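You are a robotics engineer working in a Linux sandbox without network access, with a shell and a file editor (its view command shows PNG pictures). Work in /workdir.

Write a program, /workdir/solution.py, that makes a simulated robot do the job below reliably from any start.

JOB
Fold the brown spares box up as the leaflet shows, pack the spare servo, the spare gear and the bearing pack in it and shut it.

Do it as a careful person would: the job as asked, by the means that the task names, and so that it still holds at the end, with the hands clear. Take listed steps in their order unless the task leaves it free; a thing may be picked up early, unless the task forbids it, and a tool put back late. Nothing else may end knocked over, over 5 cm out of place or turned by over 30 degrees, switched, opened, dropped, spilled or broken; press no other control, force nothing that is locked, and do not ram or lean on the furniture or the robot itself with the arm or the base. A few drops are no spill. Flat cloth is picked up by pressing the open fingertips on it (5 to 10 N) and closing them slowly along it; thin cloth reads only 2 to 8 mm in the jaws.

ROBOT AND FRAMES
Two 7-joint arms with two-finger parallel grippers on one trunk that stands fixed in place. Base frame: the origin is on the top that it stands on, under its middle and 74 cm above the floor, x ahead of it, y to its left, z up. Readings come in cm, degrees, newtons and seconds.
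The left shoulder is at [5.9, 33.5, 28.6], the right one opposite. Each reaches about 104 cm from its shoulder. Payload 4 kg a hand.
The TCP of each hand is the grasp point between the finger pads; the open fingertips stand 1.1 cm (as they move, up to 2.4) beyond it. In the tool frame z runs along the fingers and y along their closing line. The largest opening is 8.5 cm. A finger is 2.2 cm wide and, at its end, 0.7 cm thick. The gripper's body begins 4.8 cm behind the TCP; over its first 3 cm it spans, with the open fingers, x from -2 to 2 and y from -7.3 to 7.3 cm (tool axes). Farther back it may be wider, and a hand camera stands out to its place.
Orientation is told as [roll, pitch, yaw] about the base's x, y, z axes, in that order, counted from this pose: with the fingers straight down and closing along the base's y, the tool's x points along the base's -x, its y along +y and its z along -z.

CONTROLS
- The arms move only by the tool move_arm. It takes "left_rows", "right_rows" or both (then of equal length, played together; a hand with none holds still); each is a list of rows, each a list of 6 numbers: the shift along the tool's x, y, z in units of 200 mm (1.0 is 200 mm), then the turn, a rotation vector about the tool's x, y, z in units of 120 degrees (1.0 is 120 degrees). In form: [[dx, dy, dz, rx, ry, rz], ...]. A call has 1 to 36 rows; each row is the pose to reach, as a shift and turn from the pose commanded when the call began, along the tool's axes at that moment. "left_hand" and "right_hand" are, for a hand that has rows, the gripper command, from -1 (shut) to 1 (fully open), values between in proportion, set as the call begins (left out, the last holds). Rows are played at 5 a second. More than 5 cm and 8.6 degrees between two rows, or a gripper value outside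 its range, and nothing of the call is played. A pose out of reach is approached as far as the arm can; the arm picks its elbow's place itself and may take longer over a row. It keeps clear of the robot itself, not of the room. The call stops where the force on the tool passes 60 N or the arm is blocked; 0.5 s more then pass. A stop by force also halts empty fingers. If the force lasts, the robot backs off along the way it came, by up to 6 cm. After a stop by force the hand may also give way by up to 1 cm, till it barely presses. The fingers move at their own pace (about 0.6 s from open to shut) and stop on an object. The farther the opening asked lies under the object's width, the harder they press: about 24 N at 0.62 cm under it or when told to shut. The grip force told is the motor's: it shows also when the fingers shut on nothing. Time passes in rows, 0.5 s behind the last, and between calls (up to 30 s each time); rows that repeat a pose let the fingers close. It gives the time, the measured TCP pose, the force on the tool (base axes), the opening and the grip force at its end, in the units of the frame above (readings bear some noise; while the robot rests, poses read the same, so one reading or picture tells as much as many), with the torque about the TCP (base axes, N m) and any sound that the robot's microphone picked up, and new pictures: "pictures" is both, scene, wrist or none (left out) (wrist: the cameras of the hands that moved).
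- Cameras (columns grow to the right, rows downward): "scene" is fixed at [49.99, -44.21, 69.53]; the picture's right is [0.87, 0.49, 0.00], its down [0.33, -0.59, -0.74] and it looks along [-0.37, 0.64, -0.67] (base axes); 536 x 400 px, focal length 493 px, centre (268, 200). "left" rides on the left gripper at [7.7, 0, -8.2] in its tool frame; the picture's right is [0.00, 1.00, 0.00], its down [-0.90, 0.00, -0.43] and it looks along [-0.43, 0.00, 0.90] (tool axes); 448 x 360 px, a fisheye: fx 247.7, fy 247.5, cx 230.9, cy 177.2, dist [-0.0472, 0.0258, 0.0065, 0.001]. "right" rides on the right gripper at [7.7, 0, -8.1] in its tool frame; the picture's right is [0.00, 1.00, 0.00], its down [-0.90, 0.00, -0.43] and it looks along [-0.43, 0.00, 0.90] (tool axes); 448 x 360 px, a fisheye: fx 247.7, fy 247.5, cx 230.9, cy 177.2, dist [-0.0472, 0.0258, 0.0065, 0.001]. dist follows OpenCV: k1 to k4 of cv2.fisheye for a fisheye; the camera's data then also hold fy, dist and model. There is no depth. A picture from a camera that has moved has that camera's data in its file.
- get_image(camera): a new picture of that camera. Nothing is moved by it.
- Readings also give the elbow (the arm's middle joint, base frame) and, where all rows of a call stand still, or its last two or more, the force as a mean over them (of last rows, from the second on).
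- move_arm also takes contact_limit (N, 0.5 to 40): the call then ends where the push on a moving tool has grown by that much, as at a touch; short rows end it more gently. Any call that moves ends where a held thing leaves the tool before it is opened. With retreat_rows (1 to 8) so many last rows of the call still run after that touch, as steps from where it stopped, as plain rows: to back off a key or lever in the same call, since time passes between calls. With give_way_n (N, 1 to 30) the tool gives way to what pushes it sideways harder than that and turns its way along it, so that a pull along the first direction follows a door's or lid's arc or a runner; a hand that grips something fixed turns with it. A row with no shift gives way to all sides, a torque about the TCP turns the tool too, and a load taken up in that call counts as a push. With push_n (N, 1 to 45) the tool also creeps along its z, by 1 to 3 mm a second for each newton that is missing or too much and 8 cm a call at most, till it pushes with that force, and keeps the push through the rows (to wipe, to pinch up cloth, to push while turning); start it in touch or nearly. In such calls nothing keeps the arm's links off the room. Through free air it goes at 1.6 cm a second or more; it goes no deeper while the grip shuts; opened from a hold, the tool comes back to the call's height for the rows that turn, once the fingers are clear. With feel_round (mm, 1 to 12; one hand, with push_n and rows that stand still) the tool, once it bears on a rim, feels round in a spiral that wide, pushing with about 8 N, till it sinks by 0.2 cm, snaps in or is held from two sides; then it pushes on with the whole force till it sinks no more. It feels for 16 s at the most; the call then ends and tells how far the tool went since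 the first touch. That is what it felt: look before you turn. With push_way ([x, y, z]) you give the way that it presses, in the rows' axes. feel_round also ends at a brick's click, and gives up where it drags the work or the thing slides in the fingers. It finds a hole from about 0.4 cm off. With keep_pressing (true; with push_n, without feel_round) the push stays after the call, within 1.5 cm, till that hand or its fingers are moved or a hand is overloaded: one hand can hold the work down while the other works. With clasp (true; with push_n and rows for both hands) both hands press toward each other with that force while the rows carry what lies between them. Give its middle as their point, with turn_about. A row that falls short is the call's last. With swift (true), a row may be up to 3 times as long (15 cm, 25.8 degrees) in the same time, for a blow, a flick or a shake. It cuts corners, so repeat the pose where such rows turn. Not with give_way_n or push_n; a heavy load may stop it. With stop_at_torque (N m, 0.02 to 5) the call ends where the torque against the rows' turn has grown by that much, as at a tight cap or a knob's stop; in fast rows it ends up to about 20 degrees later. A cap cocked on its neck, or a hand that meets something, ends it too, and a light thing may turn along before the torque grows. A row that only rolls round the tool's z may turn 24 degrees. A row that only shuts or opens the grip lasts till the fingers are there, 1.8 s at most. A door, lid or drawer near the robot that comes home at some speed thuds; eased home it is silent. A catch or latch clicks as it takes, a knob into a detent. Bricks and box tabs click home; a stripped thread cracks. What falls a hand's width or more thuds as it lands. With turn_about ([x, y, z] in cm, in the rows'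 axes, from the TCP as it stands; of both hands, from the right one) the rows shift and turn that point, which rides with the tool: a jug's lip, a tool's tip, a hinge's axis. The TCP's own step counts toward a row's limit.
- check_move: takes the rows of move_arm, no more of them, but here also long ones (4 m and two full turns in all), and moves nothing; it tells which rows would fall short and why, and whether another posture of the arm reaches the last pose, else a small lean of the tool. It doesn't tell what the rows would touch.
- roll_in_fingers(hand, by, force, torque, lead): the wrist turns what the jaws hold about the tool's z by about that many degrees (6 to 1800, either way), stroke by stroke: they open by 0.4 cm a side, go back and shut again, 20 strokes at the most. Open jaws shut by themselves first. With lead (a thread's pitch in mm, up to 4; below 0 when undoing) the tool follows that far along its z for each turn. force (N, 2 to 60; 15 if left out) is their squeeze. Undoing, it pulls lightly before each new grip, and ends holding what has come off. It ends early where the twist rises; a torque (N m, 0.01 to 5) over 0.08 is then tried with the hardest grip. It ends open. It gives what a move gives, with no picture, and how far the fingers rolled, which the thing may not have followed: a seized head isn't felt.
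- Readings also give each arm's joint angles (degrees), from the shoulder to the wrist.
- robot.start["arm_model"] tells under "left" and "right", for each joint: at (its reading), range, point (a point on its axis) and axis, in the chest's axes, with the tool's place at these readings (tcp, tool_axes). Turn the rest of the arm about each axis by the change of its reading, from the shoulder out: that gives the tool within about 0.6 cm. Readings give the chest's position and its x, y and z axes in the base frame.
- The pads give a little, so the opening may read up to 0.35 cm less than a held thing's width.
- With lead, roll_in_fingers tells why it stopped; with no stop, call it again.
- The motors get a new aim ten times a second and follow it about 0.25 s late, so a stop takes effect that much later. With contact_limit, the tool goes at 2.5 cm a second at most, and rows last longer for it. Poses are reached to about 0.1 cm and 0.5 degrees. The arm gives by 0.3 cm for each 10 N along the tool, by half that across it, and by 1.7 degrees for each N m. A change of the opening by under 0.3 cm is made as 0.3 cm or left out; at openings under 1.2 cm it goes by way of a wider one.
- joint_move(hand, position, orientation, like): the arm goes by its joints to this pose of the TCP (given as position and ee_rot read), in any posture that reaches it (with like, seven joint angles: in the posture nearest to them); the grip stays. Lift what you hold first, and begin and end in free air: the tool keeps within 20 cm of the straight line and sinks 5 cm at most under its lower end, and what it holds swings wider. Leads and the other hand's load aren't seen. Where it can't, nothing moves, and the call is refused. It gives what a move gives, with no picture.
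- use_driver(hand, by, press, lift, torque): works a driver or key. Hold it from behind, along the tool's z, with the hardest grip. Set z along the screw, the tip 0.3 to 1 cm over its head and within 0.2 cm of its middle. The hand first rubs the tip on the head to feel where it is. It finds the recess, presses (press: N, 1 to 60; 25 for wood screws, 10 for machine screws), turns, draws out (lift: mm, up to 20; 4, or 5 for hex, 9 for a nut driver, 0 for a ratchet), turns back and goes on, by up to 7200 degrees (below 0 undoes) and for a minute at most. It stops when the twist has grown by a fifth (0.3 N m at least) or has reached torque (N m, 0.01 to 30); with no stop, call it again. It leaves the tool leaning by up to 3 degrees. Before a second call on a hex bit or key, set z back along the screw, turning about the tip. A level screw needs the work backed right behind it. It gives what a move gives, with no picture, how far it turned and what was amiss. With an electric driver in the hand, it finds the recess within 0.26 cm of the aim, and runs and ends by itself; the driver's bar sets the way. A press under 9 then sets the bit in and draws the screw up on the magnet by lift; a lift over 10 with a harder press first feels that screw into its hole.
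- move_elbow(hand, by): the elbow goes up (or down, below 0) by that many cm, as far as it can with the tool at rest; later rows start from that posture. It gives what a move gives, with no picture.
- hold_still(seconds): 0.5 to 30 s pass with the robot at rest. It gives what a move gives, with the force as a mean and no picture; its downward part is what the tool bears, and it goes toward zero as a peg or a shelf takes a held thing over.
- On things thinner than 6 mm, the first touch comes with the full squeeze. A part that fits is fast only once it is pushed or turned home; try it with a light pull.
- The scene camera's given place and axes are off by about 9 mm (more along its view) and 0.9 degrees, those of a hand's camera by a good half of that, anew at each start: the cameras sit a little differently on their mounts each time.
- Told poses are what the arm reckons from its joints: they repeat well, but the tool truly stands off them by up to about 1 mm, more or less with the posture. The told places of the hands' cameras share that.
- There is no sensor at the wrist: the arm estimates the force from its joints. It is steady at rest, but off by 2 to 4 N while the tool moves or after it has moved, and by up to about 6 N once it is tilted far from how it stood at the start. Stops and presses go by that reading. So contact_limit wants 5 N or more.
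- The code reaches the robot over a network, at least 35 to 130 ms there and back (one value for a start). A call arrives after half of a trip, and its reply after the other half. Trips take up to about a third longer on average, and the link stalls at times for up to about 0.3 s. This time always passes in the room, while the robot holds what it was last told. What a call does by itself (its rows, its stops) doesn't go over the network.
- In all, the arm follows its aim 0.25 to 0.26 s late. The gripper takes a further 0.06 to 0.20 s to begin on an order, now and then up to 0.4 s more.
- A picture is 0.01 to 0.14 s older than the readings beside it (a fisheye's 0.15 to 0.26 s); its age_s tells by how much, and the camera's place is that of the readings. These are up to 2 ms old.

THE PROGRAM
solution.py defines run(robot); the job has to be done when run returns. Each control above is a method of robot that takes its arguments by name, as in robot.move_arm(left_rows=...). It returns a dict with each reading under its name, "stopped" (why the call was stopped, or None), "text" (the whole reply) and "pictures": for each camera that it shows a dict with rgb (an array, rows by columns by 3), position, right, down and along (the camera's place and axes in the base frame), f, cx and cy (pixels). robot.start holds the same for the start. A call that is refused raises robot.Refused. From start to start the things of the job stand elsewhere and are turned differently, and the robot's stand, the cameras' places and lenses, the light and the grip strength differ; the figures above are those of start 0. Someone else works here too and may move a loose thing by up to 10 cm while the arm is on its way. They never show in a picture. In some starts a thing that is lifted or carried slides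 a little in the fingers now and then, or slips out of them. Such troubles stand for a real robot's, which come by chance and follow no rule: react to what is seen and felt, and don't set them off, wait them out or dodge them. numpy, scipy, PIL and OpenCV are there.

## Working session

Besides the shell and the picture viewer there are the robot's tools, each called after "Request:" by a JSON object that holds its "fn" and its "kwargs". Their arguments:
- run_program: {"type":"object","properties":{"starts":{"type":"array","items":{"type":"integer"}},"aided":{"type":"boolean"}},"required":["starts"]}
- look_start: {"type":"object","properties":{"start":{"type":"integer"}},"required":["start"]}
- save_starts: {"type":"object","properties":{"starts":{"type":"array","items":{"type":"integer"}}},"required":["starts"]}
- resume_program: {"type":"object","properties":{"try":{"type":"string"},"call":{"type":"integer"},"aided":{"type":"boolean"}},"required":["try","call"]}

Start 0 reads:
t: 0.0
left_position: [36.03, 48.72, 33.21]
left_ee_rot: [0.0, -0.1, -0.2]
left_wrist_force: [0.0, 0.0, 0.0]
left_torque: [0.0, 0.0, 0.0]
left_opening: 8.51
left_finger_force: 0.0
left_joint angles: [-6.9, 3.8, 22.8, 98.1, -1.6, 78.3, -149.9]
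left_elbow: [9.01, 33.89, 70.49]
right_position: [45.06, 8.72, 24.19]
right_ee_rot: [0.0, 0.1, -0.1]
right_wrist_force: [0.0, 0.0, 0.0]
right_torque: [0.0, 0.0, 0.0]
right_opening: 8.51
right_finger_force: 0.1
right_joint angles: [48.7, 38.7, 4.0, 62.7, -2.6, 78.7, 134.9]
right_elbow: [23.79, -13.58, 61.39]
chest position: [-0.02, -0.0, 28.59]
chest axes: [[1.0, -0.0002, 0.0], [0.0002, 1.0, 0.0], [0.0, 0.0, 1.0]]
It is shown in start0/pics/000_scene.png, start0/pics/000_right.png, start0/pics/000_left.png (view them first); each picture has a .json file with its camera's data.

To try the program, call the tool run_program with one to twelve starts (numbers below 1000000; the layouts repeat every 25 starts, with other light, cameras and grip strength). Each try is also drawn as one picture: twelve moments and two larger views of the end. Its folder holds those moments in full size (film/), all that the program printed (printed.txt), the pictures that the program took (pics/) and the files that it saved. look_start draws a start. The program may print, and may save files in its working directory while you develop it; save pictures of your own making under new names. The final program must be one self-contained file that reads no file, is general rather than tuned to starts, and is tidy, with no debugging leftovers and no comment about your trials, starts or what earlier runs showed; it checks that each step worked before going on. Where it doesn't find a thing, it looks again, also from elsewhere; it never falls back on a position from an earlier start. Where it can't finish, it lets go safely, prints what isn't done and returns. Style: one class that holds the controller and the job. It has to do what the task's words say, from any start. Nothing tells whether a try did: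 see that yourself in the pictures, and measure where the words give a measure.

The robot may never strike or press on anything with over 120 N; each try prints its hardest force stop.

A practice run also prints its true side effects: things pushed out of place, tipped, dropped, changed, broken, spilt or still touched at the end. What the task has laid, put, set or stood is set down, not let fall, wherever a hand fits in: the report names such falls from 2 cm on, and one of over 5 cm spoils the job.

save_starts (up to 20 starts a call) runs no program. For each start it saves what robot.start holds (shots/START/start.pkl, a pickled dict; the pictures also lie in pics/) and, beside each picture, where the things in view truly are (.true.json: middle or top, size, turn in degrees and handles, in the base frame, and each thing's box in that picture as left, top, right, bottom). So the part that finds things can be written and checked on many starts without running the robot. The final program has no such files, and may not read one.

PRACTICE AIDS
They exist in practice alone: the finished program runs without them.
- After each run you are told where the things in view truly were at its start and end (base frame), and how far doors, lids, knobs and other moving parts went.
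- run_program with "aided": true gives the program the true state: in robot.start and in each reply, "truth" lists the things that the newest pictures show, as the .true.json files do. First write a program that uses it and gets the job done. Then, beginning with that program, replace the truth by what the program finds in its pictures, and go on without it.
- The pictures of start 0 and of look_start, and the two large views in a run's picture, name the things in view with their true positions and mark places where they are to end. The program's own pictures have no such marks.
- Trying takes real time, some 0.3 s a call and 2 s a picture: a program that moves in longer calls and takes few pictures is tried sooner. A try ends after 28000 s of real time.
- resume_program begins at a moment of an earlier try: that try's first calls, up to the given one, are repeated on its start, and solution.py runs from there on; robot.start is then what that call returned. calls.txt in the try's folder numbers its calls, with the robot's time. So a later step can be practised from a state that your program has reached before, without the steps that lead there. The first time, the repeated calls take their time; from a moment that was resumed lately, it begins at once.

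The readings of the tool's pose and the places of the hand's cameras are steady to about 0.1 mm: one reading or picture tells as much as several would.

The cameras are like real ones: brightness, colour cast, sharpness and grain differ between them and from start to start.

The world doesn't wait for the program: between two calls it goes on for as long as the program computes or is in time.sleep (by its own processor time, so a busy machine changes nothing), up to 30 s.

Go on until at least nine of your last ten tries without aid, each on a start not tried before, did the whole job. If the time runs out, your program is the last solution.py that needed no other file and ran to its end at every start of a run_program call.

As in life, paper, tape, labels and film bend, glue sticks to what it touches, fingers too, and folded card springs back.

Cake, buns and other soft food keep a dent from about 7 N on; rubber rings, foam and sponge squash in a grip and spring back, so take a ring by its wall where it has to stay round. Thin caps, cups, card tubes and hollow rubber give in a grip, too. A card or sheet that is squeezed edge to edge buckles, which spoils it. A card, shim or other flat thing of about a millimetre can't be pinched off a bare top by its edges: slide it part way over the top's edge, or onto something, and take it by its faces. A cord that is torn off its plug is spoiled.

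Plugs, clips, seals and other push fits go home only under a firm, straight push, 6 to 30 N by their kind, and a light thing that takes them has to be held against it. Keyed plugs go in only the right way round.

```bash
cd /workdir; ls -laR . | head -50; cat start0/pics/*.json; nproc; free -g; python3 -c "import sys, cv2, scipy, numpy; print(sys.version, cv2.__version__, scipy.__version__, numpy.__version__)"
```

```text
.:
total 16
drwxr-xr-x  4 agent agent 4096 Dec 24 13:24 .
drwxr-xr-x 22 root  root  4096 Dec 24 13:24 ..
drwxr-xr-x  2 agent agent 4096 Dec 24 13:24 pics
drwxr-xr-x  3 agent agent 4096 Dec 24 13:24 start0

./pics:
total 8
drwxr-xr-x 2 agent agent 4096 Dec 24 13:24 .
drwxr-xr-x 4 agent agent 4096 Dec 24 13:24 ..

./start0:
total 12
drwxr-xr-x 3 agent agent 4096 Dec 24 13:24 .
drwxr-xr-x 4 agent agent 4096 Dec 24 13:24 ..
drwxr-xr-x 2 agent agent 4096 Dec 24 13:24 pics

./start0/pics:
total 740
drwxr-xr-x 2 agent agent   4096 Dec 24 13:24 .
drwxr-xr-x 3 agent agent   4096 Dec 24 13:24 ..
-rw-r--r-- 1 agent agent    266 Jan  1  1970 000_left.json
-rw-r--r-- 1 agent agent 221706 Jan  1  1970 000_left.png
-rw-r--r-- 1 agent agent    264 Jan  1  1970 000_right.json
-rw-r--r-- 1 agent agent 205732 Jan  1  1970 000_right.png
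-rw-r--r-- 1 agent agent    192 Jan  1  1970 000_scene.json
-rw-r--r-- 1 agent agent 299909 Jan  1  1970 000_scene.png
{"position": [28.41, 48.74, 41.29], "right": [0.002, 1.0, 0.0005], "down": [0.9027, -0.0021, 0.4304], "along": [0.4304, -0.0004, -0.9027], "f": 247.7, "cx": 230.9, "cy": 177.2, "fy": 247.5, "dist": [-0.0472, 0.0258, 0.0065, 0.001], "model": "fisheye", "age_s": 0.17}{"position": [37.42, 8.78, 32.21], "right": [0.0018, 1.0, 0.0011], "down": [0.904, -0.0022, 0.4277], "along": [0.4277, 0.0003, -0.904], "f": 247.7, "cx": 230.9, "cy": 177.2, "fy": 247.5, "dist": [-0.0472, 0.0258, 0.0065, 0.001], "model": "fisheye", "age_s": 0.239}{"position": [49.99, -44.21, 69.53], "right": [0.869, 0.4948, 0.0], "down": [0.3334, -0.5854, -0.739], "along": [-0.3657, 0.6422, -0.6737], "f": 493.0, "cx": 268.0, "cy": 200.0, "age_s": 0.08}2
               total        used        free      shared  buff/cache   available
Mem:               3           0           3           0           0           3
Swap:              0           0           0
3.13.15 (main, Aug  5 2026, 12:25:43) [GCC 15.3.0] 4.12.0 1.16.1 2.3.5
```

View /workdir/start0/pics/000_scene.png

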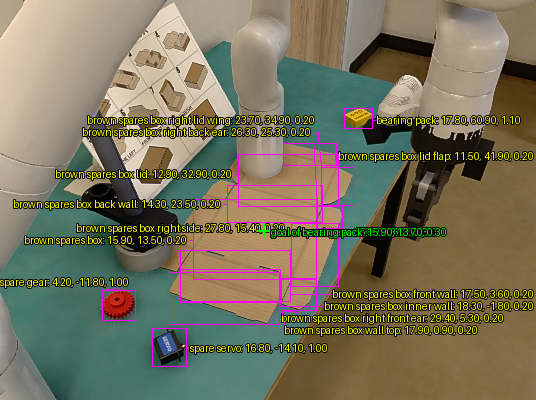

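View /workdir/start0/pics/000_right.png

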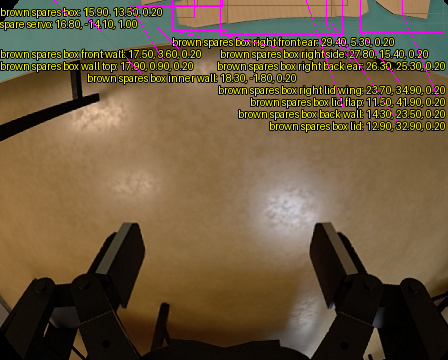

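View /workdir/start0/pics/000_left.png

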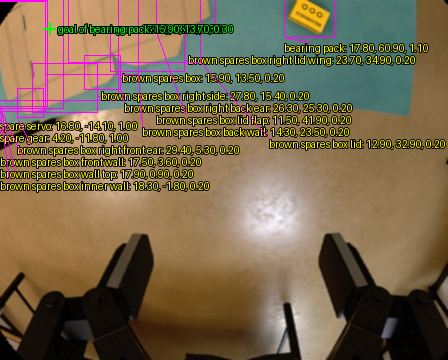

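Request:
{"fn": "save_starts", "kwargs": {"starts": [0,1,2,3,4,5,6,7,8,9,10,11]}}

```text
shots/0: start.pkl, pics/000_scene.true.json, pics/000_right.true.json, pics/000_left.true.json
shots/1: start.pkl, pics/000_scene.true.json, pics/000_right.true.json, pics/000_left.true.json
shots/2: start.pkl, pics/000_scene.true.json, pics/000_right.true.json, pics/000_left.true.json
shots/3: start.pkl, pics/000_scene.true.json, pics/000_right.true.json, pics/000_left.true.json
shots/4: start.pkl, pics/000_scene.true.json, pics/000_right.true.json, pics/000_left.true.json
shots/5: start.pkl, pics/000_scene.true.json, pics/000_right.true.json, pics/000_left.true.json
shots/6: start.pkl, pics/000_scene.true.json, pics/000_right.true.json, pics/000_left.true.json
shots/7: start.pkl, pics/000_scene.true.json, pics/000_right.true.json, pics/000_left.true.json
shots/8: start.pkl, pics/000_scene.true.json, pics/000_right.true.json, pics/000_left.true.json
shots/9: start.pkl, pics/000_scene.true.json, pics/000_right.true.json, pics/000_left.true.json
shots/10: start.pkl, pics/000_scene.true.json, pics/000_right.true.json, pics/000_left.true.json
shots/11: start.pkl, pics/000_scene.true.json, pics/000_right.true.json, pics/000_left.true.json
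```

Request:
{"fn": "look_start", "kwargs": {"start": 1}}

```text
t: 0.0
left_position: [37.6, -1.18, 27.55]
left_ee_rot: [0.0, 0.0, -0.1]
left_wrist_force: [0.0, 0.0, 0.0]
left_torque: [0.0, 0.0, 0.0]
left_opening: 8.53
left_finger_force: 0.0
left_joint angles: [42.5, 23.2, -7.0, 83.2, 2.9, 73.8, 130.4]
left_elbow: [18.59, 22.2, 67.31]
right_position: [42.07, -50.27, 31.41]
right_ee_rot: [0.0, 0.0, 0.0]
right_wrist_force: [0.0, 0.0, 0.0]
right_torque: [0.0, 0.0, 0.0]
right_opening: 8.53
right_finger_force: 0.0
right_joint angles: [7.5, 14.9, 43.5, 91.5, -10.4, 77.8, -142.7]
right_elbow: [17.22, -32.19, 69.12]
chest position: [0.0, -0.02, 28.58]
chest axes: [[1.0, 0.0, 0.0], [0.0, 1.0, 0.0], [0.0, 0.0, 1.0]]
pictures: runs/002_start1/pics/000_scene.png, runs/002_start1/pics/000_right.png, runs/002_start1/pics/000_left.png
```

```bash
cd /workdir; ls -R shots/0; for f in shots/0/pics/*.true.json; do echo $f; python3 -c "
import json,sys
d=json.load(open('$f'))
print(type(d))
for x in (d if isinstance(d,list) else d.items()): print(x)
"; done; python3 -c "
import pickle
d=pickle.load(open('shots/0/start.pkl','rb'))
for k,v in d.items():
    if k=='pictures':
        for c,p in v.items(): print(c,{a:(b if a!='rgb' else b.shape) for a,b in p.items()})
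    else: print(k,v)
"
```

```text
shots/0:
pics
start.pkl

shots/0/pics:
000_left.json
000_left.png
000_left.true.json
000_right.json
000_right.png
000_right.true.json
000_scene.json
000_scene.png
000_scene.true.json
shots/0/pics/000_left.true.json
<class 'dict'>
('time_s', 0.0)
('things', [{'name': 'brown spares box', 'centre': [15.9, 13.5, 0.2], 'size': [19.3, 15.3, 0.3], 'yaw': 9.0, 'tilt': 0, 'foot_top_z': [0.0, 0.3], 'box': [-5, -39, 118, 100]}, {'name': 'spare servo', 'centre': [16.8, -14.1, 1.0], 'size': [5.4, 4.2, 2.0], 'yaw': -32.0, 'tilt': 0, 'foot_top_z': [0.0, 2.0], 'box': [-38, 48, -14, 84]}, {'name': 'brown spares box inside', 'top': [15.9, 13.7, 0.3], 'size': [16.6, 11.6], 'yaw': 9.0}, {'name': 'spare gear', 'centre': [4.2, -11.8, 1.0], 'size': [5.1, 5.1, 2.0], 'yaw': -132.0, 'tilt': 0, 'foot_top_z': [0.0, 2.0], 'box': [-24, 4, -12, 26]}, {'name': 'bearing pack', 'centre': [17.8, 60.9, 1.1], 'size': [5.6, 4.0, 2.1], 'yaw': -113.0, 'tilt': 0, 'foot_top_z': [0.0, 2.1], 'box': [284, -5, 335, 37]}, {'name': 'brown spares box right front ear', 'centre': [29.4, 5.3, 0.2], 'handles': [[29.3, 3.0, 0.2]], 'moves': 'turns', 'axis': [-0.99, -0.15, 0.0], 'pivot': [29.0, 8.2, 0.2], 'now': -0.0, 'shut_open': [90.0, 0.0], 'box': [17, 88, 43, 117]}, {'name': 'brown spares box right side', 'centre': [27.8, 15.4, 0.2], 'moves': 'turns', 'axis': [0.15, -0.99, 0.0], 'pivot': [25.4, 15.0, 0.2], 'now': 0.0, 'shut_open': [90.0, 0.0], 'box': [32, 63, 97, 112]}, {'name': 'brown spares box right back ear', 'centre': [26.3, 25.3, 0.2], 'handles': [[25.5, 27.3, 0.2]], 'moves': 'turns', 'axis': [0.99, 0.15, 0.0], 'pivot': [26.7, 22.6, 0.2], 'now': 0.0, 'shut_open': [90.0, 0.0], 'box': [84, 55, 120, 89]}, {'name': 'brown spares box front wall', 'centre': [17.5, 3.6, 0.2], 'moves': 'turns',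 'axis': [-0.99, -0.15, 0.0], 'pivot': [17.1, 6.0, 0.2], 'now': -0.0, 'shut_open': [90.0, 0.0], 'box': [-18, -11, 63, 108]}, {'name': 'brown spares box wall top', 'centre': [17.9, 0.9, 0.2], 'moves': 'turns', 'axis': [-0.99, -0.15, 0.0], 'pivot': [17.8, 1.2, 0.2], 'now': -0.0, 'shut_open': [90.0, 0.0], 'box': [-18, 0, 47, 106]}, {'name': 'brown spares box inner wall', 'centre': [18.3, -1.8, 0.2], 'handles': [[18.5, -3.3, 0.2]], 'moves': 'turns', 'axis': [-0.99, -0.15, 0.0], 'pivot': [17.9, 0.6, 0.2], 'now': 0.0, 'shut_open': [90.0, 0.0], 'box': [-27, 1, 45, 111]}, {'name': 'brown spares box right lid wing', 'centre': [23.7, 34.9, 0.2], 'handles': [[24.9, 36.2, 0.2]], 'moves': 'turns', 'axis': [0.15, -0.99, 0.0], 'pivot': [22.0, 34.4, 0.2], 'now': 0.0, 'shut_open': [90.0, 0.0], 'box': [110, 31, 184, 71]}, {'name': 'brown spares box lid flap', 'centre': [11.5, 41.9, 0.2], 'handles': [[11.3, 43.1, 0.2]], 'moves': 'turns', 'axis': [0.99, 0.15, 0.0], 'pivot': [11.8, 40.0, 0.2], 'now': 0.0, 'shut_open': [90.0, 0.0], 'box': [156, -62, 215, 31]}, {'name': 'brown spares box back wall', 'centre': [14.3, 23.5, 0.2], 'moves': 'turns', 'axis': [0.99, 0.15, 0.0], 'pivot': [14.7, 21.1, 0.2], 'now': -0.0, 'shut_open': [90.0, 0.0], 'box': [45, -47, 138, 74]}, {'name': 'brown spares box lid', 'centre': [12.9, 32.9, 0.2], 'moves': 'turns', 'axis': [0.99, 0.15, 0.0], 'pivot': [14.0, 25.8, 0.2], 'now': 0.0, 'shut_open': [90.0, 0.0], 'box': [68, -64, 200, 62]}])
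shots/0/pics/000_right.true.json
<class 'dict'>
('time_s', 0.0)
('things', [{'name': 'brown spares box', 'centre': [15.9, 13.5, 0.2], 'size': [19.3, 15.3, 0.3], 'yaw': 9.0, 'tilt': 0, 'foot_top_z': [0.0, 0.3], 'box': [187, -102, 347, 5]}, {'name': 'spare servo', 'centre': [16.8, -14.1, 1.0], 'size': [5.4, 4.2, 2.0], 'yaw': -32.0, 'tilt': 0, 'foot_top_z': [0.0, 2.0], 'box': [41, -73, 97, -16]}, {'name': 'brown spares box inside', 'top': [15.9, 13.7, 0.3], 'size': [16.6, 11.6], 'yaw': 9.0}, {'name': 'spare gear', 'centre': [4.2, -11.8, 1.0], 'size': [5.1, 5.1, 2.0], 'yaw': -132.0, 'tilt': 0, 'foot_top_z': [0.0, 2.0]}, {'name': 'bearing pack', 'centre': [17.8, 60.9, 1.1], 'size': [5.6, 4.0, 2.1], 'yaw': -113.0, 'tilt': 0, 'foot_top_z': [0.0, 2.1]}, {'name': 'brown spares box right front ear', 'centre': [29.4, 5.3, 0.2], 'handles': [[29.3, 3.0, 0.2]], 'moves': 'turns', 'axis': [-0.99, -0.15, 0.0], 'pivot': [29.0, 8.2, 0.2], 'now': -0.0, 'shut_open': [90.0, 0.0], 'box': [172, -7, 227, 30]}, {'name': 'brown spares box right side', 'centre': [27.8, 15.4, 0.2], 'moves': 'turns', 'axis': [0.15, -0.99, 0.0], 'pivot': [25.4, 15.0, 0.2], 'now': 0.0, 'shut_open': [90.0, 0.0], 'box': [220, -24, 342, 34]}, {'name': 'brown spares box right back ear', 'centre': [26.3, 25.3, 0.2], 'handles': [[25.5, 27.3, 0.2]], 'moves': 'turns', 'axis': [0.99, 0.15, 0.0], 'pivot': [26.7, 22.6, 0.2], 'now': 0.0, 'shut_open': [90.0, 0.0], 'box': [326, -18, 375, 25]}, {'name': 'brown spares box front wall', 'centre': [17.5, 3.6, 0.2], 'moves': 'turns', 'axis': [-0.99, -0.15, 0.0], 'pivot': [17.1, 6.0, 0.2], 'now': -0.0, 'shut_open': [90.0, 0.0], 'box': [135, -103, 222, 6]}, {'name': 'brown spares box wall top', 'centre': [17.9, 0.9, 0.2], 'moves': 'turns', 'axis': [-0.99, -0.15, 0.0], 'pivot': [17.8, 1.2, 0.2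], 'now': -0.0, 'shut_open': [90.0, 0.0], 'box': [129, -102, 197, 5]}, {'name': 'brown spares box inner wall', 'centre': [18.3, -1.8, 0.2], 'handles': [[18.5, -3.3, 0.2]], 'moves': 'turns', 'axis': [-0.99, -0.15, 0.0], 'pivot': [17.9, 0.6, 0.2], 'now': 0.0, 'shut_open': [90.0, 0.0], 'box': [87, -102, 194, 17]}, {'name': 'brown spares box right lid wing', 'centre': [23.7, 34.9, 0.2], 'handles': [[24.9, 36.2, 0.2]], 'moves': 'turns', 'axis': [0.15, -0.99, 0.0], 'pivot': [22.0, 34.4, 0.2], 'now': 0.0, 'shut_open': [90.0, 0.0], 'box': [360, -28, 443, 32]}, {'name': 'brown spares box lid flap', 'centre': [11.5, 41.9, 0.2], 'handles': [[11.3, 43.1, 0.2]], 'moves': 'turns', 'axis': [0.99, 0.15, 0.0], 'pivot': [11.8, 40.0, 0.2], 'now': 0.0, 'shut_open': [90.0, 0.0], 'box': [402, -71, 472, 13]}, {'name': 'brown spares box back wall', 'centre': [14.3, 23.5, 0.2], 'moves': 'turns', 'axis': [0.99, 0.15, 0.0], 'pivot': [14.7, 21.1, 0.2], 'now': -0.0, 'shut_open': [90.0, 0.0], 'box': [305, -97, 381, -2]}, {'name': 'brown spares box lid', 'centre': [12.9, 32.9, 0.2], 'moves': 'turns', 'axis': [0.99, 0.15, 0.0], 'pivot': [14.0, 25.8, 0.2], 'now': 0.0, 'shut_open': [90.0, 0.0], 'box': [331, -92, 462, 23]}])
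shots/0/pics/000_scene.true.json
<class 'dict'>
('time_s', 0.0)
('things', [{'name': 'brown spares box', 'centre': [15.9, 13.5, 0.2], 'size': [19.3, 15.3, 0.3], 'yaw': 9.0, 'tilt': 0, 'foot_top_z': [0.0, 0.3], 'box': [193, 199, 316, 279]}, {'name': 'spare servo', 'centre': [16.8, -14.1, 1.0], 'size': [5.4, 4.2, 2.0], 'yaw': -32.0, 'tilt': 0, 'foot_top_z': [0.0, 2.0], 'box': [152, 328, 186, 366]}, {'name': 'brown spares box inside', 'top': [15.9, 13.7, 0.3], 'size': [16.6, 11.6], 'yaw': 9.0}, {'name': 'spare gear', 'centre': [4.2, -11.8, 1.0], 'size': [5.1, 5.1, 2.0], 'yaw': -132.0, 'tilt': 0, 'foot_top_z': [0.0, 2.0], 'box': [102, 290, 135, 320]}, {'name': 'bearing pack', 'centre': [17.8, 60.9, 1.1], 'size': [5.6, 4.0, 2.1], 'yaw': -113.0, 'tilt': 0, 'foot_top_z': [0.0, 2.1], 'box': [344, 108, 372, 128]}, {'name': 'brown spares box right front ear', 'centre': [29.4, 5.3, 0.2], 'handles': [[29.3, 3.0, 0.2]], 'moves': 'turns', 'axis': [-0.99, -0.15, 0.0], 'pivot': [29.0, 8.2, 0.2], 'now': -0.0, 'shut_open': [90.0, 0.0], 'box': [281, 278, 316, 310]}, {'name': 'brown spares box right side', 'centre': [27.8, 15.4, 0.2], 'moves': 'turns', 'axis': [0.15, -0.99, 0.0], 'pivot': [25.4, 15.0, 0.2], 'now': 0.0, 'shut_open': [90.0, 0.0], 'box': [291, 223, 338, 286]}, {'name': 'brown spares box right back ear', 'centre': [26.3, 25.3, 0.2], 'handles': [[25.5, 27.3, 0.2]], 'moves': 'turns', 'axis': [0.99, 0.15, 0.0], 'pivot': [26.7, 22.6, 0.2], 'now': 0.0, 'shut_open': [90.0, 0.0], 'box': [317, 205, 342, 228]}, {'name': 'brown spares box front wall', 'centre': [17.5, 3.6, 0.2], 'moves': 'turns', 'axis': [-0.99, -0.15, 0.0], 'pivot': [17.1, 6.0, 0.2], 'now': -0.0, 'shut_open': [90.0, 0.0], 'box': [180, 250, 290, 301]}, {'name': 'brown spares box wall top', 'centre': [17.9, 0.9, 0.2], 'moves':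 'turns', 'axis': [-0.99, -0.15, 0.0], 'pivot': [17.8, 1.2, 0.2], 'now': -0.0, 'shut_open': [90.0, 0.0], 'box': [180, 269, 280, 302]}, {'name': 'brown spares box inner wall', 'centre': [18.3, -1.8, 0.2], 'handles': [[18.5, -3.3, 0.2]], 'moves': 'turns', 'axis': [-0.99, -0.15, 0.0], 'pivot': [17.9, 0.6, 0.2], 'now': 0.0, 'shut_open': [90.0, 0.0], 'box': [169, 272, 279, 324]}, {'name': 'brown spares box right lid wing', 'centre': [23.7, 34.9, 0.2], 'handles': [[24.9, 36.2, 0.2]], 'moves': 'turns', 'axis': [0.15, -0.99, 0.0], 'pivot': [22.0, 34.4, 0.2], 'now': 0.0, 'shut_open': [90.0, 0.0], 'box': [321, 167, 353, 205]}, {'name': 'brown spares box lid flap', 'centre': [11.5, 41.9, 0.2], 'handles': [[11.3, 43.1, 0.2]], 'moves': 'turns', 'axis': [0.99, 0.15, 0.0], 'pivot': [11.8, 40.0, 0.2], 'now': 0.0, 'shut_open': [90.0, 0.0], 'box': [283, 143, 336, 165]}, {'name': 'brown spares box back wall', 'centre': [14.3, 23.5, 0.2], 'moves': 'turns', 'axis': [0.99, 0.15, 0.0], 'pivot': [14.7, 21.1, 0.2], 'now': -0.0, 'shut_open': [90.0, 0.0], 'box': [227, 185, 322, 222]}, {'name': 'brown spares box lid', 'centre': [12.9, 32.9, 0.2], 'moves': 'turns', 'axis': [0.99, 0.15, 0.0], 'pivot': [14.0, 25.8, 0.2], 'now': 0.0, 'shut_open': [90.0, 0.0], 'box': [238, 154, 338, 206]}])
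stopped None
text t: 0.0
left_position: [36.03, 48.72, 33.21]
left_ee_rot: [0.0, -0.1, -0.2]
left_wrist_force: [0.0, 0.0, 0.0]
left_torque: [0.0, 0.0, 0.0]
left_opening: 8.51
left_finger_force: 0.0
left_joint angles: [-6.9, 3.8, 22.8, 98.1, -1.6, 78.3, -149.9]
left_elbow: [9.01, 33.89, 70.49]
right_position: [45.06, 8.72, 24.19]
right_ee_rot: [0.0, 0.1, -0.1]
right_wrist_force: [0.0, 0.0, 0.0]
right_torque: [0.0, 0.0, 0.0]
right_opening: 8.51
right_finger_force: 0.1
right_joint angles: [48.7, 38.7, 4.0, 62.7, -2.6, 78.7, 134.9]
right_elbow: [23.79, -13.58, 61.39]
chest position: [-0.02, -0.0, 28.59]
chest axes: [[1.0, -0.0002, 0.0], [0.0002, 1.0, 0.0], [0.0, 0.0, 1.0]]
t 0.0
left_position [36.03, 48.72, 33.21]
left_ee_rot [0.0, -0.1, -0.2]
left_wrist_force [0.0, 0.0, 0.0]
left_torque [0.0, 0.0, 0.0]
left_opening 8.51
left_finger_force 0.0
left_joint angles [-6.9, 3.8, 22.8, 98.1, -1.6, 78.3, -149.9]
left_elbow [9.01, 33.89, 70.49]
right_position [45.06, 8.72, 24.19]
right_ee_rot [0.0, 0.1, -0.1]
right_wrist_force [0.0, 0.0, 0.0]
right_torque [0.0, 0.0, 0.0]
right_opening 8.51
right_finger_force 0.1
right_joint angles [48.7, 38.7, 4.0, 62.7, -2.6, 78.7, 134.9]
right_elbow [23.79, -13.58, 61.39]
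chest position [-0.02, -0.0, 28.59]
chest axes [[1.0, -0.0002, 0.0], [0.0002, 1.0, 0.0], [0.0, 0.0, 1.0]]
scene {'position': array([ 49.99, -44.21,  69.53]), 'right': array([0.869 , 0.4948, 0.    ]), 'down': array([ 0.3334, -0.5854, -0.739 ]), 'along': array([-0.3657,  0.6422, -0.6737]), 'f': 493.0, 'cx': 268.0, 'cy': 200.0, 'age_s': 0.08, 'rgb': (400, 536, 3)}
right {'position': array([37.42,  8.78, 32.21]), 'right': array([0.0018, 1.    , 0.0011]), 'down': array([ 0.904 , -0.0022,  0.4277]), 'along': array([ 4.277e-01,  3.000e-04, -9.040e-01]), 'f': 247.7, 'cx': 230.9, 'cy': 177.2, 'fy': 247.5, 'dist': array([-0.0472,  0.0258,  0.0065,  0.001 ]), 'model': 'fisheye', 'age_s': 0.239, 'rgb': (360, 448, 3)}
left {'position': array([28.41, 48.74, 41.29]), 'right': array([2.e-03, 1.e+00, 5.e-04]), 'down': array([ 0.9027, -0.0021,  0.4304]), 'along': array([ 4.304e-01, -4.000e-04, -9.027e-01]), 'f': 247.7, 'cx': 230.9, 'cy': 177.2, 'fy': 247.5, 'dist': array([-0.0472,  0.0258,  0.0065,  0.001 ]), 'model': 'fisheye', 'age_s': 0.17, 'rgb': (360, 448, 3)}
arm_model {'left': {'at': [-6.89, 3.85, 22.8, 98.15, -1.57, 78.25, -149.9], 'range': [[-175.0, 175.0], [-126.0, 126.0], [-175.0, 175.0], [2.0, 145.0], [-175.0, 175.0], [-117.0, 117.0], [-175.0, 175.0]], 'point': [[6.0, 33.0, -12.83], [5.94, 33.53, 0.0], [7.26, 34.34, 20.99], [8.98, 33.95, 41.97], [26.98, 43.59, 37.73], [35.97, 48.75, 35.58], [36.0, 48.73, 18.83]], 'axis': [[0.0, 0.0, -1.0], [-0.12, 0.9928, 0.0], [0.0666, 0.0081, 0.9977], [-0.4944, 0.8688, 0.026], [0.8485, 0.4889, -0.2027], [-0.4994, 0.8664, -0.0008], [0.0012, -0.0003, -1.0]], 'slides': [False, False, False, False, False, False, False], 'tcp': [36.02, 48.73, 4.63], 'tool_axes': [[-1.0, 0.0025, -0.0012], [0.0025, 1.0, -0.0003], [0.0012, -0.0003, -1.0]]}, 'right':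 {'at': [48.67, 38.74, 4.01, 62.74, -2.64, 78.66, 134.85], 'range': [[-175.0, 175.0], [-126.0, 126.0], [-175.0, 175.0], [2.0, 145.0], [-175.0, 175.0], [-117.0, 117.0], [-175.0, 175.0]], 'point': [[6.0, -33.0, -12.83], [6.4, -33.36, 0.0], [15.58, -23.89, 16.41], [23.82, -13.56, 32.79], [37.8, 1.34, 28.65], [45.13, 8.7, 26.55], [45.09, 8.72, 9.81]], 'axis': [[0.0, 0.0, 1.0], [-0.7509, 0.6605, 0.0], [-0.4133, -0.4699, -0.78], [-0.713, 0.6998, -0.0437], [-0.6928, -0.6936, 0.1977], [-0.7073, 0.7069, 0.0015], [0.0018, -0.0002, 1.0]], 'slides': [False, False, False, False, False, False, False], 'tcp': [45.06, 8.72, -4.4], 'tool_axes': [[-1.0, 0.0023, 0.0018], [0.0023, 1.0, 0.0002], [-0.0018, 0.0002, -1.0]]}}
```

```bash
cd /workdir; mkdir -p my; python3 -c "
import pickle, numpy as np
from PIL import Image
ims=[]
for s in range(12):
    d=pickle.load(open(f'shots/{s}/start.pkl','rb'))
    ims.append(d['pictures']['scene']['rgb'])
    print(s, d['pictures']['scene']['position'], ims[-1].shape, d['left_position'], d['right_position'])
rows=[np.hstack(ims[i*3:i*3+3]) for i in range(4)]
Image.fromarray(np.vstack(rows)).save('my/scenes.png')
"
```

```text
0 [ 49.99 -44.21  69.53] (400, 536, 3) [36.03, 48.72, 33.21] [45.06, 8.72, 24.19]
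1 [-55.97  51.84  95.46] (400, 536, 3) [37.6, -1.18, 27.55] [42.07, -50.27, 31.41]
2 [-101.92  -56.13  114.99] (400, 536, 3) [6.21, 67.64, 33.96] [37.34, 4.17, 33.01]
3 [ 42.86   1.36 103.41] (400, 536, 3) [39.33, 37.56, 32.26] [37.28, -5.02, 32.48]
4 [ 90.14 -68.76  71.98] (400, 536, 3) [36.9, -7.36, 34.19] [46.45, -49.54, 29.06]
5 [-30.59  43.52  77.01] (400, 536, 3) [53.83, 7.58, 30.33] [44.32, -45.1, 32.81]
6 [-58.31  40.51 108.43] (400, 536, 3) [37.63, -1.44, 27.51] [42.29, -64.24, 31.26]
7 [ 64.98 -50.18  64.04] (400, 536, 3) [43.9, 56.85, 30.32] [37.59, 1.35, 25.0]
8 [100.91 122.14  67.36] (400, 536, 3) [50.23, 50.33, 31.96] [37.28, 5.05, 26.23]
9 [75.64 36.   62.77] (400, 536, 3) [37.46, -3.06, 23.94] [39.66, -48.56, 31.33]
10 [-23.89  58.27  71.3 ] (400, 536, 3) [45.27, -7.99, 31.01] [41.85, -62.59, 27.73]
11 [-77.04 -54.36  80.37] (400, 536, 3) [39.62, 50.75, 33.92] [37.63, 0.47, 31.48]
```

View /workdir/my/scenes.png

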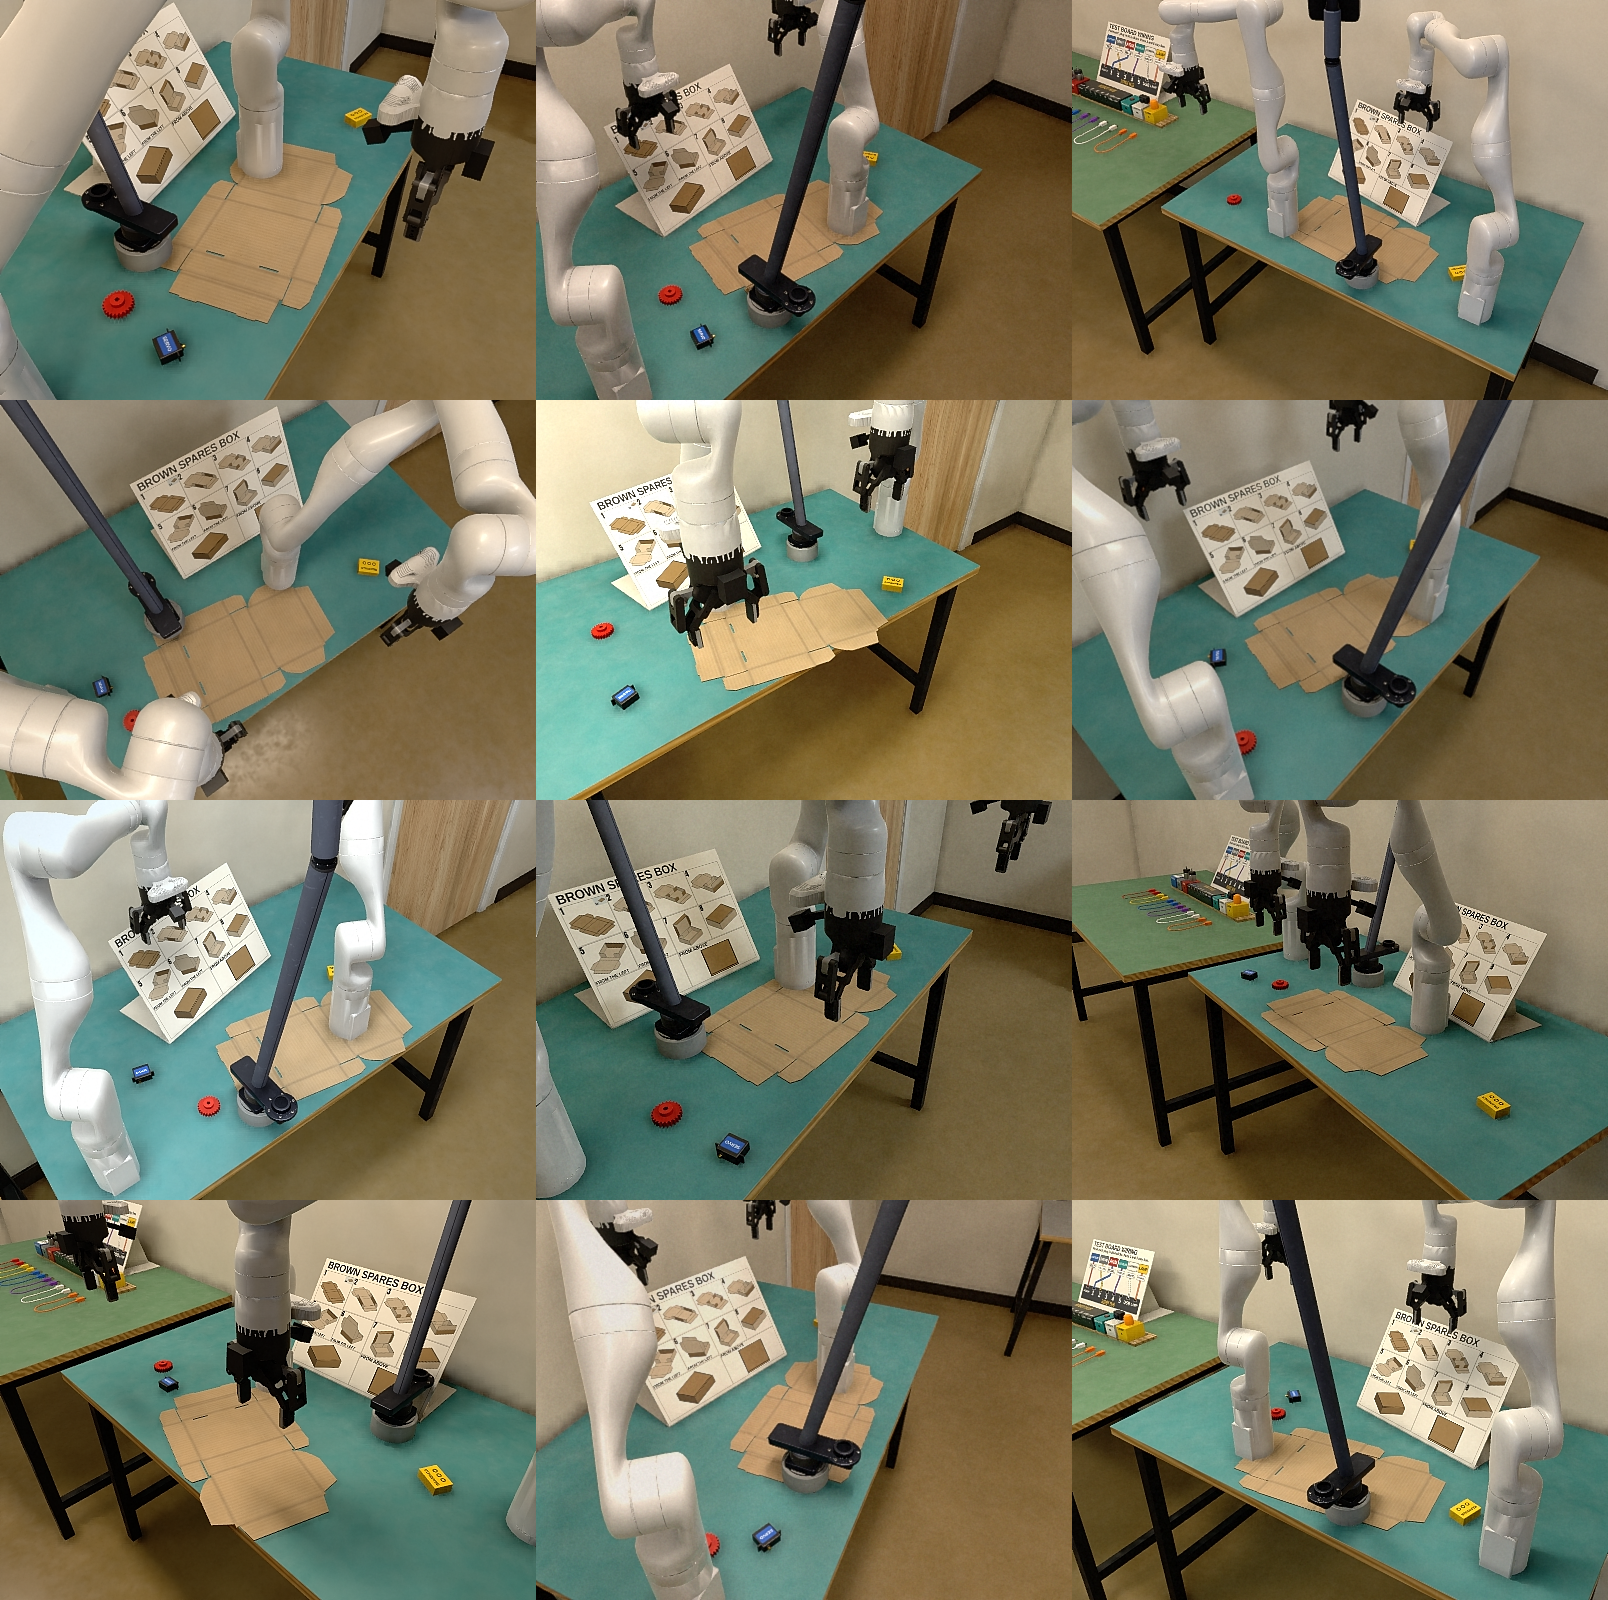

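Request:
{"fn": "save_starts", "kwargs": {"starts": [12,13,14,15,16,17,18,19,20,21,22,23,24]}}

```text
shots/12: start.pkl, pics/000_scene.true.json, pics/000_right.true.json, pics/000_left.true.json
shots/13: start.pkl, pics/000_scene.true.json, pics/000_right.true.json, pics/000_left.true.json
shots/14: start.pkl, pics/000_scene.true.json, pics/000_right.true.json, pics/000_left.true.json
shots/15: start.pkl, pics/000_scene.true.json, pics/000_right.true.json, pics/000_left.true.json
shots/16: start.pkl, pics/000_scene.true.json, pics/000_right.true.json, pics/000_left.true.json
shots/17: start.pkl, pics/000_scene.true.json, pics/000_right.true.json, pics/000_left.true.json
shots/18: start.pkl, pics/000_scene.true.json, pics/000_right.true.json, pics/000_left.true.json
shots/19: start.pkl, pics/000_scene.true.json, pics/000_right.true.json, pics/000_left.true.json
shots/20: start.pkl, pics/000_scene.true.json, pics/000_right.true.json, pics/000_left.true.json
shots/21: start.pkl, pics/000_scene.true.json, pics/000_right.true.json, pics/000_left.true.json
shots/22: start.pkl, pics/000_scene.true.json, pics/000_right.true.json, pics/000_left.true.json
shots/23: start.pkl, pics/000_scene.true.json, pics/000_right.true.json, pics/000_left.true.json
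shots/24: start.pkl, pics/000_scene.true.json, pics/000_right.true.json, pics/000_left.true.json
```

```bash
cd /workdir; cat > my/lay.py <<'E'
import json,glob,pickle,numpy as np
for s in range(25):
    T={}
    for f in glob.glob(f'shots/{s}/pics/*.true.json'):
        for t in json.load(open(f))['things']: T[t['name']]=t
    d=pickle.load(open(f'shots/{s}/start.pkl','rb'))
    b=T['brown spares box']
    lid=T.get('brown spares box lid')
    print(s,'box',b['centre'],b['size'],b['yaw'],'lid',lid and lid['centre'][:2],'|',*[(n[:9],T[n]['centre'][:2],T[n]['size'],T[n]['yaw']) for n in ('spare servo','spare gear','bearing pack') if n in T], d['chest position'], d['arm_model']['left']['point'][0],d['arm_model']['right']['point'][0])
    if s==3: print(list(T))
E
python3 my/lay.py; python3 -c "
import pickle, numpy as np
from PIL import Image
ims=[]
for s in range(12,24):
    d=pickle.load(open(f'shots/{s}/start.pkl','rb'))
    ims.append(d['pictures']['scene']['rgb'])
rows=[np.hstack(ims[i*3:i*3+3]) for i in range(4)]
Image.fromarray(np.vstack(rows)).save('my/scenes2.png')
"
```

```text
0 box [15.9, 13.5, 0.2] [19.3, 15.3, 0.3] 9.0 lid [12.9, 32.9] | ('spare ser', [16.8, -14.1], [5.4, 4.2, 2.0], -32.0) ('spare gea', [4.2, -11.8], [5.1, 5.1, 2.0], -132.0) ('bearing p', [17.8, 60.9], [5.6, 4.0, 2.1], -113.0) [-0.02, -0.0, 28.59] [6.0, 33.0, -12.83] [6.0, -33.0, -12.83]
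1 box [15.4, -15.1, 0.2] [19.3, 15.3, 0.3] 167.0 lid None | ('spare ser', [4.7, 15.0], [5.4, 4.2, 2.0], 163.0) ('spare gea', [18.8, 12.7], [5.1, 5.1, 2.0], 46.0) ('bearing p', [18.5, -58.9], [5.6, 4.0, 2.1], -152.0) [0.0, -0.02, 28.58] [6.0, 33.0, -12.83] [6.0, -33.0, -12.83]
2 box [16.3, 16.0, 0.2] [19.3, 15.3, 0.3] 176.0 lid [15.0, -3.5] | ('spare ser', [15.5, 42.8], [5.4, 4.2, 2.0], -163.0) ('spare gea', [7.9, 56.5], [5.1, 5.1, 2.0], -140.0) ('bearing p', [16.5, -24.0], [5.6, 4.0, 2.1], -45.0) [-0.02, -0.0, 28.55] [6.0, 33.0, -12.83] [6.0, -33.0, -12.83]
3 box [16.5, 6.3, 0.2] [19.3, 15.3, 0.3] -8.0 lid [19.3, 25.7] | ('spare ser', [6.4, -21.7], [5.4, 4.2, 2.0], -10.0) ('spare gea', [18.0, -19.4], [5.1, 5.1, 2.0], -59.0) ('bearing p', [18.7, 55.1], [5.6, 4.0, 2.1], -132.0) [-0.0, 0.0, 28.59] [6.0, 33.0, -12.83] [6.0, -33.0, -12.83]
['brown spares box', 'spare servo', 'brown spares box inside', 'spare gear', 'bearing pack', 'brown spares box right front ear', 'brown spares box right side', 'brown spares box right lid wing', 'brown spares box lid flap', 'brown spares box right back ear', 'brown spares box front wall', 'brown spares box wall top', 'brown spares box lid', 'brown spares box inner wall', 'brown spares box back wall']
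4 box [24.6, -30.2, 0.2] [19.3, 15.3, 0.3] -15.0 lid [29.6, -11.2] | ('spare ser', [23.5, -64.4], [5.4, 4.2, 2.0], 106.0) ('spare gea', [-0.6, -61.9], [5.1, 5.1, 2.0], 177.0) ('bearing p', [29.8, 9.6], [5.6, 4.0, 2.1], -143.0) [-0.02, 0.01, 28.58] [6.0, 33.0, -12.83] [6.0, -33.0, -12.83]
5 box [20.2, -8.5, 0.2] [19.3, 15.3, 0.3] 166.0 lid None | ('spare ser', [33.0, 15.0], [5.4, 4.2, 2.0], -37.0) ('spare gea', [11.2, 24.6], [5.1, 5.1, 2.0], 98.0) ('bearing p', [23.4, -55.9], [5.6, 4.0, 2.1], 122.0) [0.0, 0.0, 28.58] [6.0, 33.0, -12.83] [6.0, -33.0, -12.83]
6 box [8.8, -17.6, 0.2] [19.3, 15.3, 0.3] 168.0 lid None | ('spare ser', [24.5, 16.8], [5.4, 4.2, 2.0], 75.0) ('spare gea', [7.3, 9.0], [5.1, 5.1, 2.0], -72.0) ('bearing p', [21.6, -44.3], [5.6, 4.0, 2.1], -123.0) [0.01, -0.0, 28.57] [6.0, 33.0, -12.83] [6.0, -33.0, -12.83]
7 box [13.7, 17.5, 0.2] [19.3, 15.3, 0.3] -6.0 lid None | ('spare ser', [26.9, -15.2], [5.4, 4.2, 2.0], -175.0) ('spare gea', [12.2, -15.5], [5.1, 5.1, 2.0], -3.0) ('bearing p', [19.7, 57.5], [5.6, 4.0, 2.1], -43.0) [0.01, -0.0, 28.59] [6.0, 33.0, -12.83] [6.0, -33.0, -12.83]
8 box [25.0, 13.7, 0.2] [19.3, 15.3, 0.3] 1.0 lid None | ('spare ser', [29.3, -24.5], [5.4, 4.2, 2.0], -69.0) ('spare gea', [24.6, -12.7], [5.1, 5.1, 2.0], 172.0) ('bearing p', [21.1, 67.6], [5.6, 4.0, 2.1], -98.0) [0.01, 0.01, 28.58] [6.0, 33.0, -12.83] [6.0, -33.0, -12.83]
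9 box [26.1, -26.3, 0.2] [19.3, 15.3, 0.3] -20.0 lid [32.7, -7.8] | ('spare ser', [26.2, -51.5], [5.4, 4.2, 2.0], 91.0) ('spare gea', [21.9, -61.0], [5.1, 5.1, 2.0], 47.0) ('bearing p', [8.9, 15.2], [5.6, 4.0, 2.1], -118.0) [0.01, -0.01, 28.58] [6.0, 33.0, -12.83] [6.0, -33.0, -12.83]
10 box [5.9, -13.8, 0.2] [19.3, 15.3, 0.3] -178.0 lid None | ('spare ser', [0.0, 17.6], [5.4, 4.2, 2.0], 65.0) ('spare gea', [9.7, 23.5], [5.1, 5.1, 2.0], 166.0) ('bearing p', [20.2, -61.3], [5.6, 4.0, 2.1], -19.0) [-0.02, -0.0, 28.58] [6.0, 33.0, -12.83] [6.0, -33.0, -12.83]
11 box [8.7, 15.9, 0.2] [19.3, 15.3, 0.3] -171.0 lid [11.7, -3.5] | ('spare ser', [32.1, 42.4], [5.4, 4.2, 2.0], 49.0) ('spare gea', [22.0, 40.2], [5.1, 5.1, 2.0], 1.0) ('bearing p', [13.0, -21.7], [5.6, 4.0, 2.1], 163.0) [0.01, -0.02, 28.57] [6.0, 33.0, -12.83] [6.0, -33.0, -12.83]
12 box [23.5, -25.2, 0.2] [19.3, 15.3, 0.3] 12.0 lid None | ('spare ser', [26.6, -60.3], [5.4, 4.2, 2.0], 134.0) ('spare gea', [27.5, -48.9], [5.1, 5.1, 2.0], -12.0) [-0.01, -0.01, 28.59] [6.0, 33.0, -12.83] [6.0, -33.0, -12.83]
13 box [13.6, 16.5, 0.2] [19.3, 15.3, 0.3] -3.0 lid None | ('spare ser', [25.2, -4.2], [5.4, 4.2, 2.0], 153.0) ('spare gea', [12.9, -13.5], [5.1, 5.1, 2.0], -72.0) ('bearing p', [3.9, 61.7], [5.6, 4.0, 2.1], 139.0) [0.01, -0.01, 28.59] [6.0, 33.0, -12.83] [6.0, -33.0, -12.83]
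14 box [26.5, 35.7, 0.2] [19.3, 15.3, 0.3] 123.0 lid None | ('spare ser', [47.8, 50.7], [5.4, 4.2, 2.0], 21.0) ('spare gea', [25.0, 57.5], [5.1, 5.1, 2.0], -45.0) ('bearing p', [3.2, -9.8], [5.6, 4.0, 2.1], 153.0) [0.02, 0.0, 28.58] [6.0, 33.0, -12.84] [6.0, -33.0, -12.83]
15 box [17.2, -12.7, 0.2] [19.3, 15.3, 0.3] 21.0 lid [10.2, 5.6] | ('spare ser', [17.1, -41.4], [5.4, 4.2, 2.0], 6.0) ('spare gea', [24.8, -49.9], [5.1, 5.1, 2.0], 98.0) ('bearing p', [24.4, 26.4], [5.6, 4.0, 2.1], 161.0) [-0.0, 0.0, 28.58] [6.0, 33.0, -12.83] [6.0, -33.0, -12.83]
16 box [27.2, 38.5, 0.2] [19.3, 15.3, 0.3] 151.0 lid [17.6, 21.4] | ('spare ser', [31.5, 63.1], [5.4, 4.2, 2.0], 170.0) ('spare gea', [46.9, 57.7], [5.1, 5.1, 2.0], -30.0) ('bearing p', [12.6, 7.8], [5.6, 4.0, 2.1], 143.0) [-0.0, -0.0, 28.57] [6.0, 33.0, -12.83] [6.0, -33.0, -12.83]
17 box [24.3, -27.3, 0.2] [19.3, 15.3, 0.3] -21.0 lid [31.5, -9.1] | ('spare ser', [27.9, -55.9], [5.4, 4.2, 2.0], 52.0) ('spare gea', [15.7, -67.7], [5.1, 5.1, 2.0], 92.0) ('bearing p', [15.6, 24.1], [5.6, 4.0, 2.1], 143.0) [-0.01, -0.0, 28.58] [6.0, 33.0, -12.83] [6.0, -33.0, -12.83]
18 box [17.4, -12.8, 0.2] [19.3, 15.3, 0.3] 167.0 lid None | ('spare ser', [9.2, 10.8], [5.4, 4.2, 2.0], 89.0) ('spare gea', [14.6, 21.1], [5.1, 5.1, 2.0], 44.0) ('bearing p', [18.1, -49.3], [5.6, 4.0, 2.1], -10.0) [0.01, 0.01, 28.58] [6.0, 33.0, -12.83] [6.0, -33.0, -12.83]
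19 box [12.1, 14.6, 0.2] [19.3, 15.3, 0.3] -4.0 lid None | ('spare ser', [23.1, -25.3], [5.4, 4.2, 2.0], -91.0) ('spare gea', [16.0, -18.2], [5.1, 5.1, 2.0], 5.0) ('bearing p', [30.1, 54.3], [5.6, 4.0, 2.1], -180.0) [-0.0, 0.02, 28.58] [6.0, 33.0, -12.83] [6.0, -33.0, -12.83]
20 box [12.4, -15.0, 0.2] [19.3, 15.3, 0.3] 177.0 lid None | ('spare ser', [15.4, 21.7], [5.4, 4.2, 2.0], 127.0) ('spare gea', [1.0, 9.4], [5.1, 5.1, 2.0], 35.0) ('bearing p', [16.9, -56.8], [5.6, 4.0, 2.1], 1.0) [-0.01, -0.0, 28.56] [6.0, 33.0, -12.83] [6.0, -33.0, -12.83]
21 box [19.6, -4.7, 0.2] [19.3, 15.3, 0.3] -14.0 lid [24.2, 14.4] | ('spare ser', [21.2, -30.4], [5.4, 4.2, 2.0], 49.0) ('spare gea', [0.6, -24.8], [5.1, 5.1, 2.0], 7.0) ('bearing p', [20.4, 36.5], [5.6, 4.0, 2.1], 2.0) [-0.01, 0.01, 28.59] [6.0, 33.0, -12.83] [6.0, -33.0, -12.83]
22 box [25.5, -21.3, 0.2] [19.3, 15.3, 0.3] 12.0 lid [21.4, -2.1] | ('spare ser', [25.2, -60.3], [5.4, 4.2, 2.0], 97.0) ('spare gea', [26.5, -52.2], [5.1, 5.1, 2.0], 30.0) ('bearing p', [26.1, 18.0], [5.6, 4.0, 2.1], -119.0) [-0.0, 0.02, 28.59] [6.0, 33.0, -12.83] [6.0, -33.0, -12.83]
23 box [10.7, 16.8, 0.2] [19.3, 15.3, 0.3] -165.0 lid [15.9, -2.1] | ('spare ser', [17.4, 42.6], [5.4, 4.2, 2.0], 40.0) ('spare gea', [15.3, 54.2], [5.1, 5.1, 2.0], 120.0) ('bearing p', [25.0, -17.1], [5.6, 4.0, 2.1], 173.0) [-0.01, -0.01, 28.56] [6.0, 33.0, -12.83] [6.0, -33.0, -12.83]
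24 box [21.9, -30.2, 0.2] [19.3, 15.3, 0.3] 3.0 lid [21.0, -10.6] | ('spare ser', [31.6, -60.2], [5.4, 4.2, 2.0], 152.0) ('spare gea', [13.2, -70.6], [5.1, 5.1, 2.0], -74.0) ('bearing p', [6.4, 11.5], [5.6, 4.0, 2.1], 105.0) [-0.01, 0.0, 28.56] [6.0, 33.0, -12.83] [6.0, -33.0, -12.83]
```

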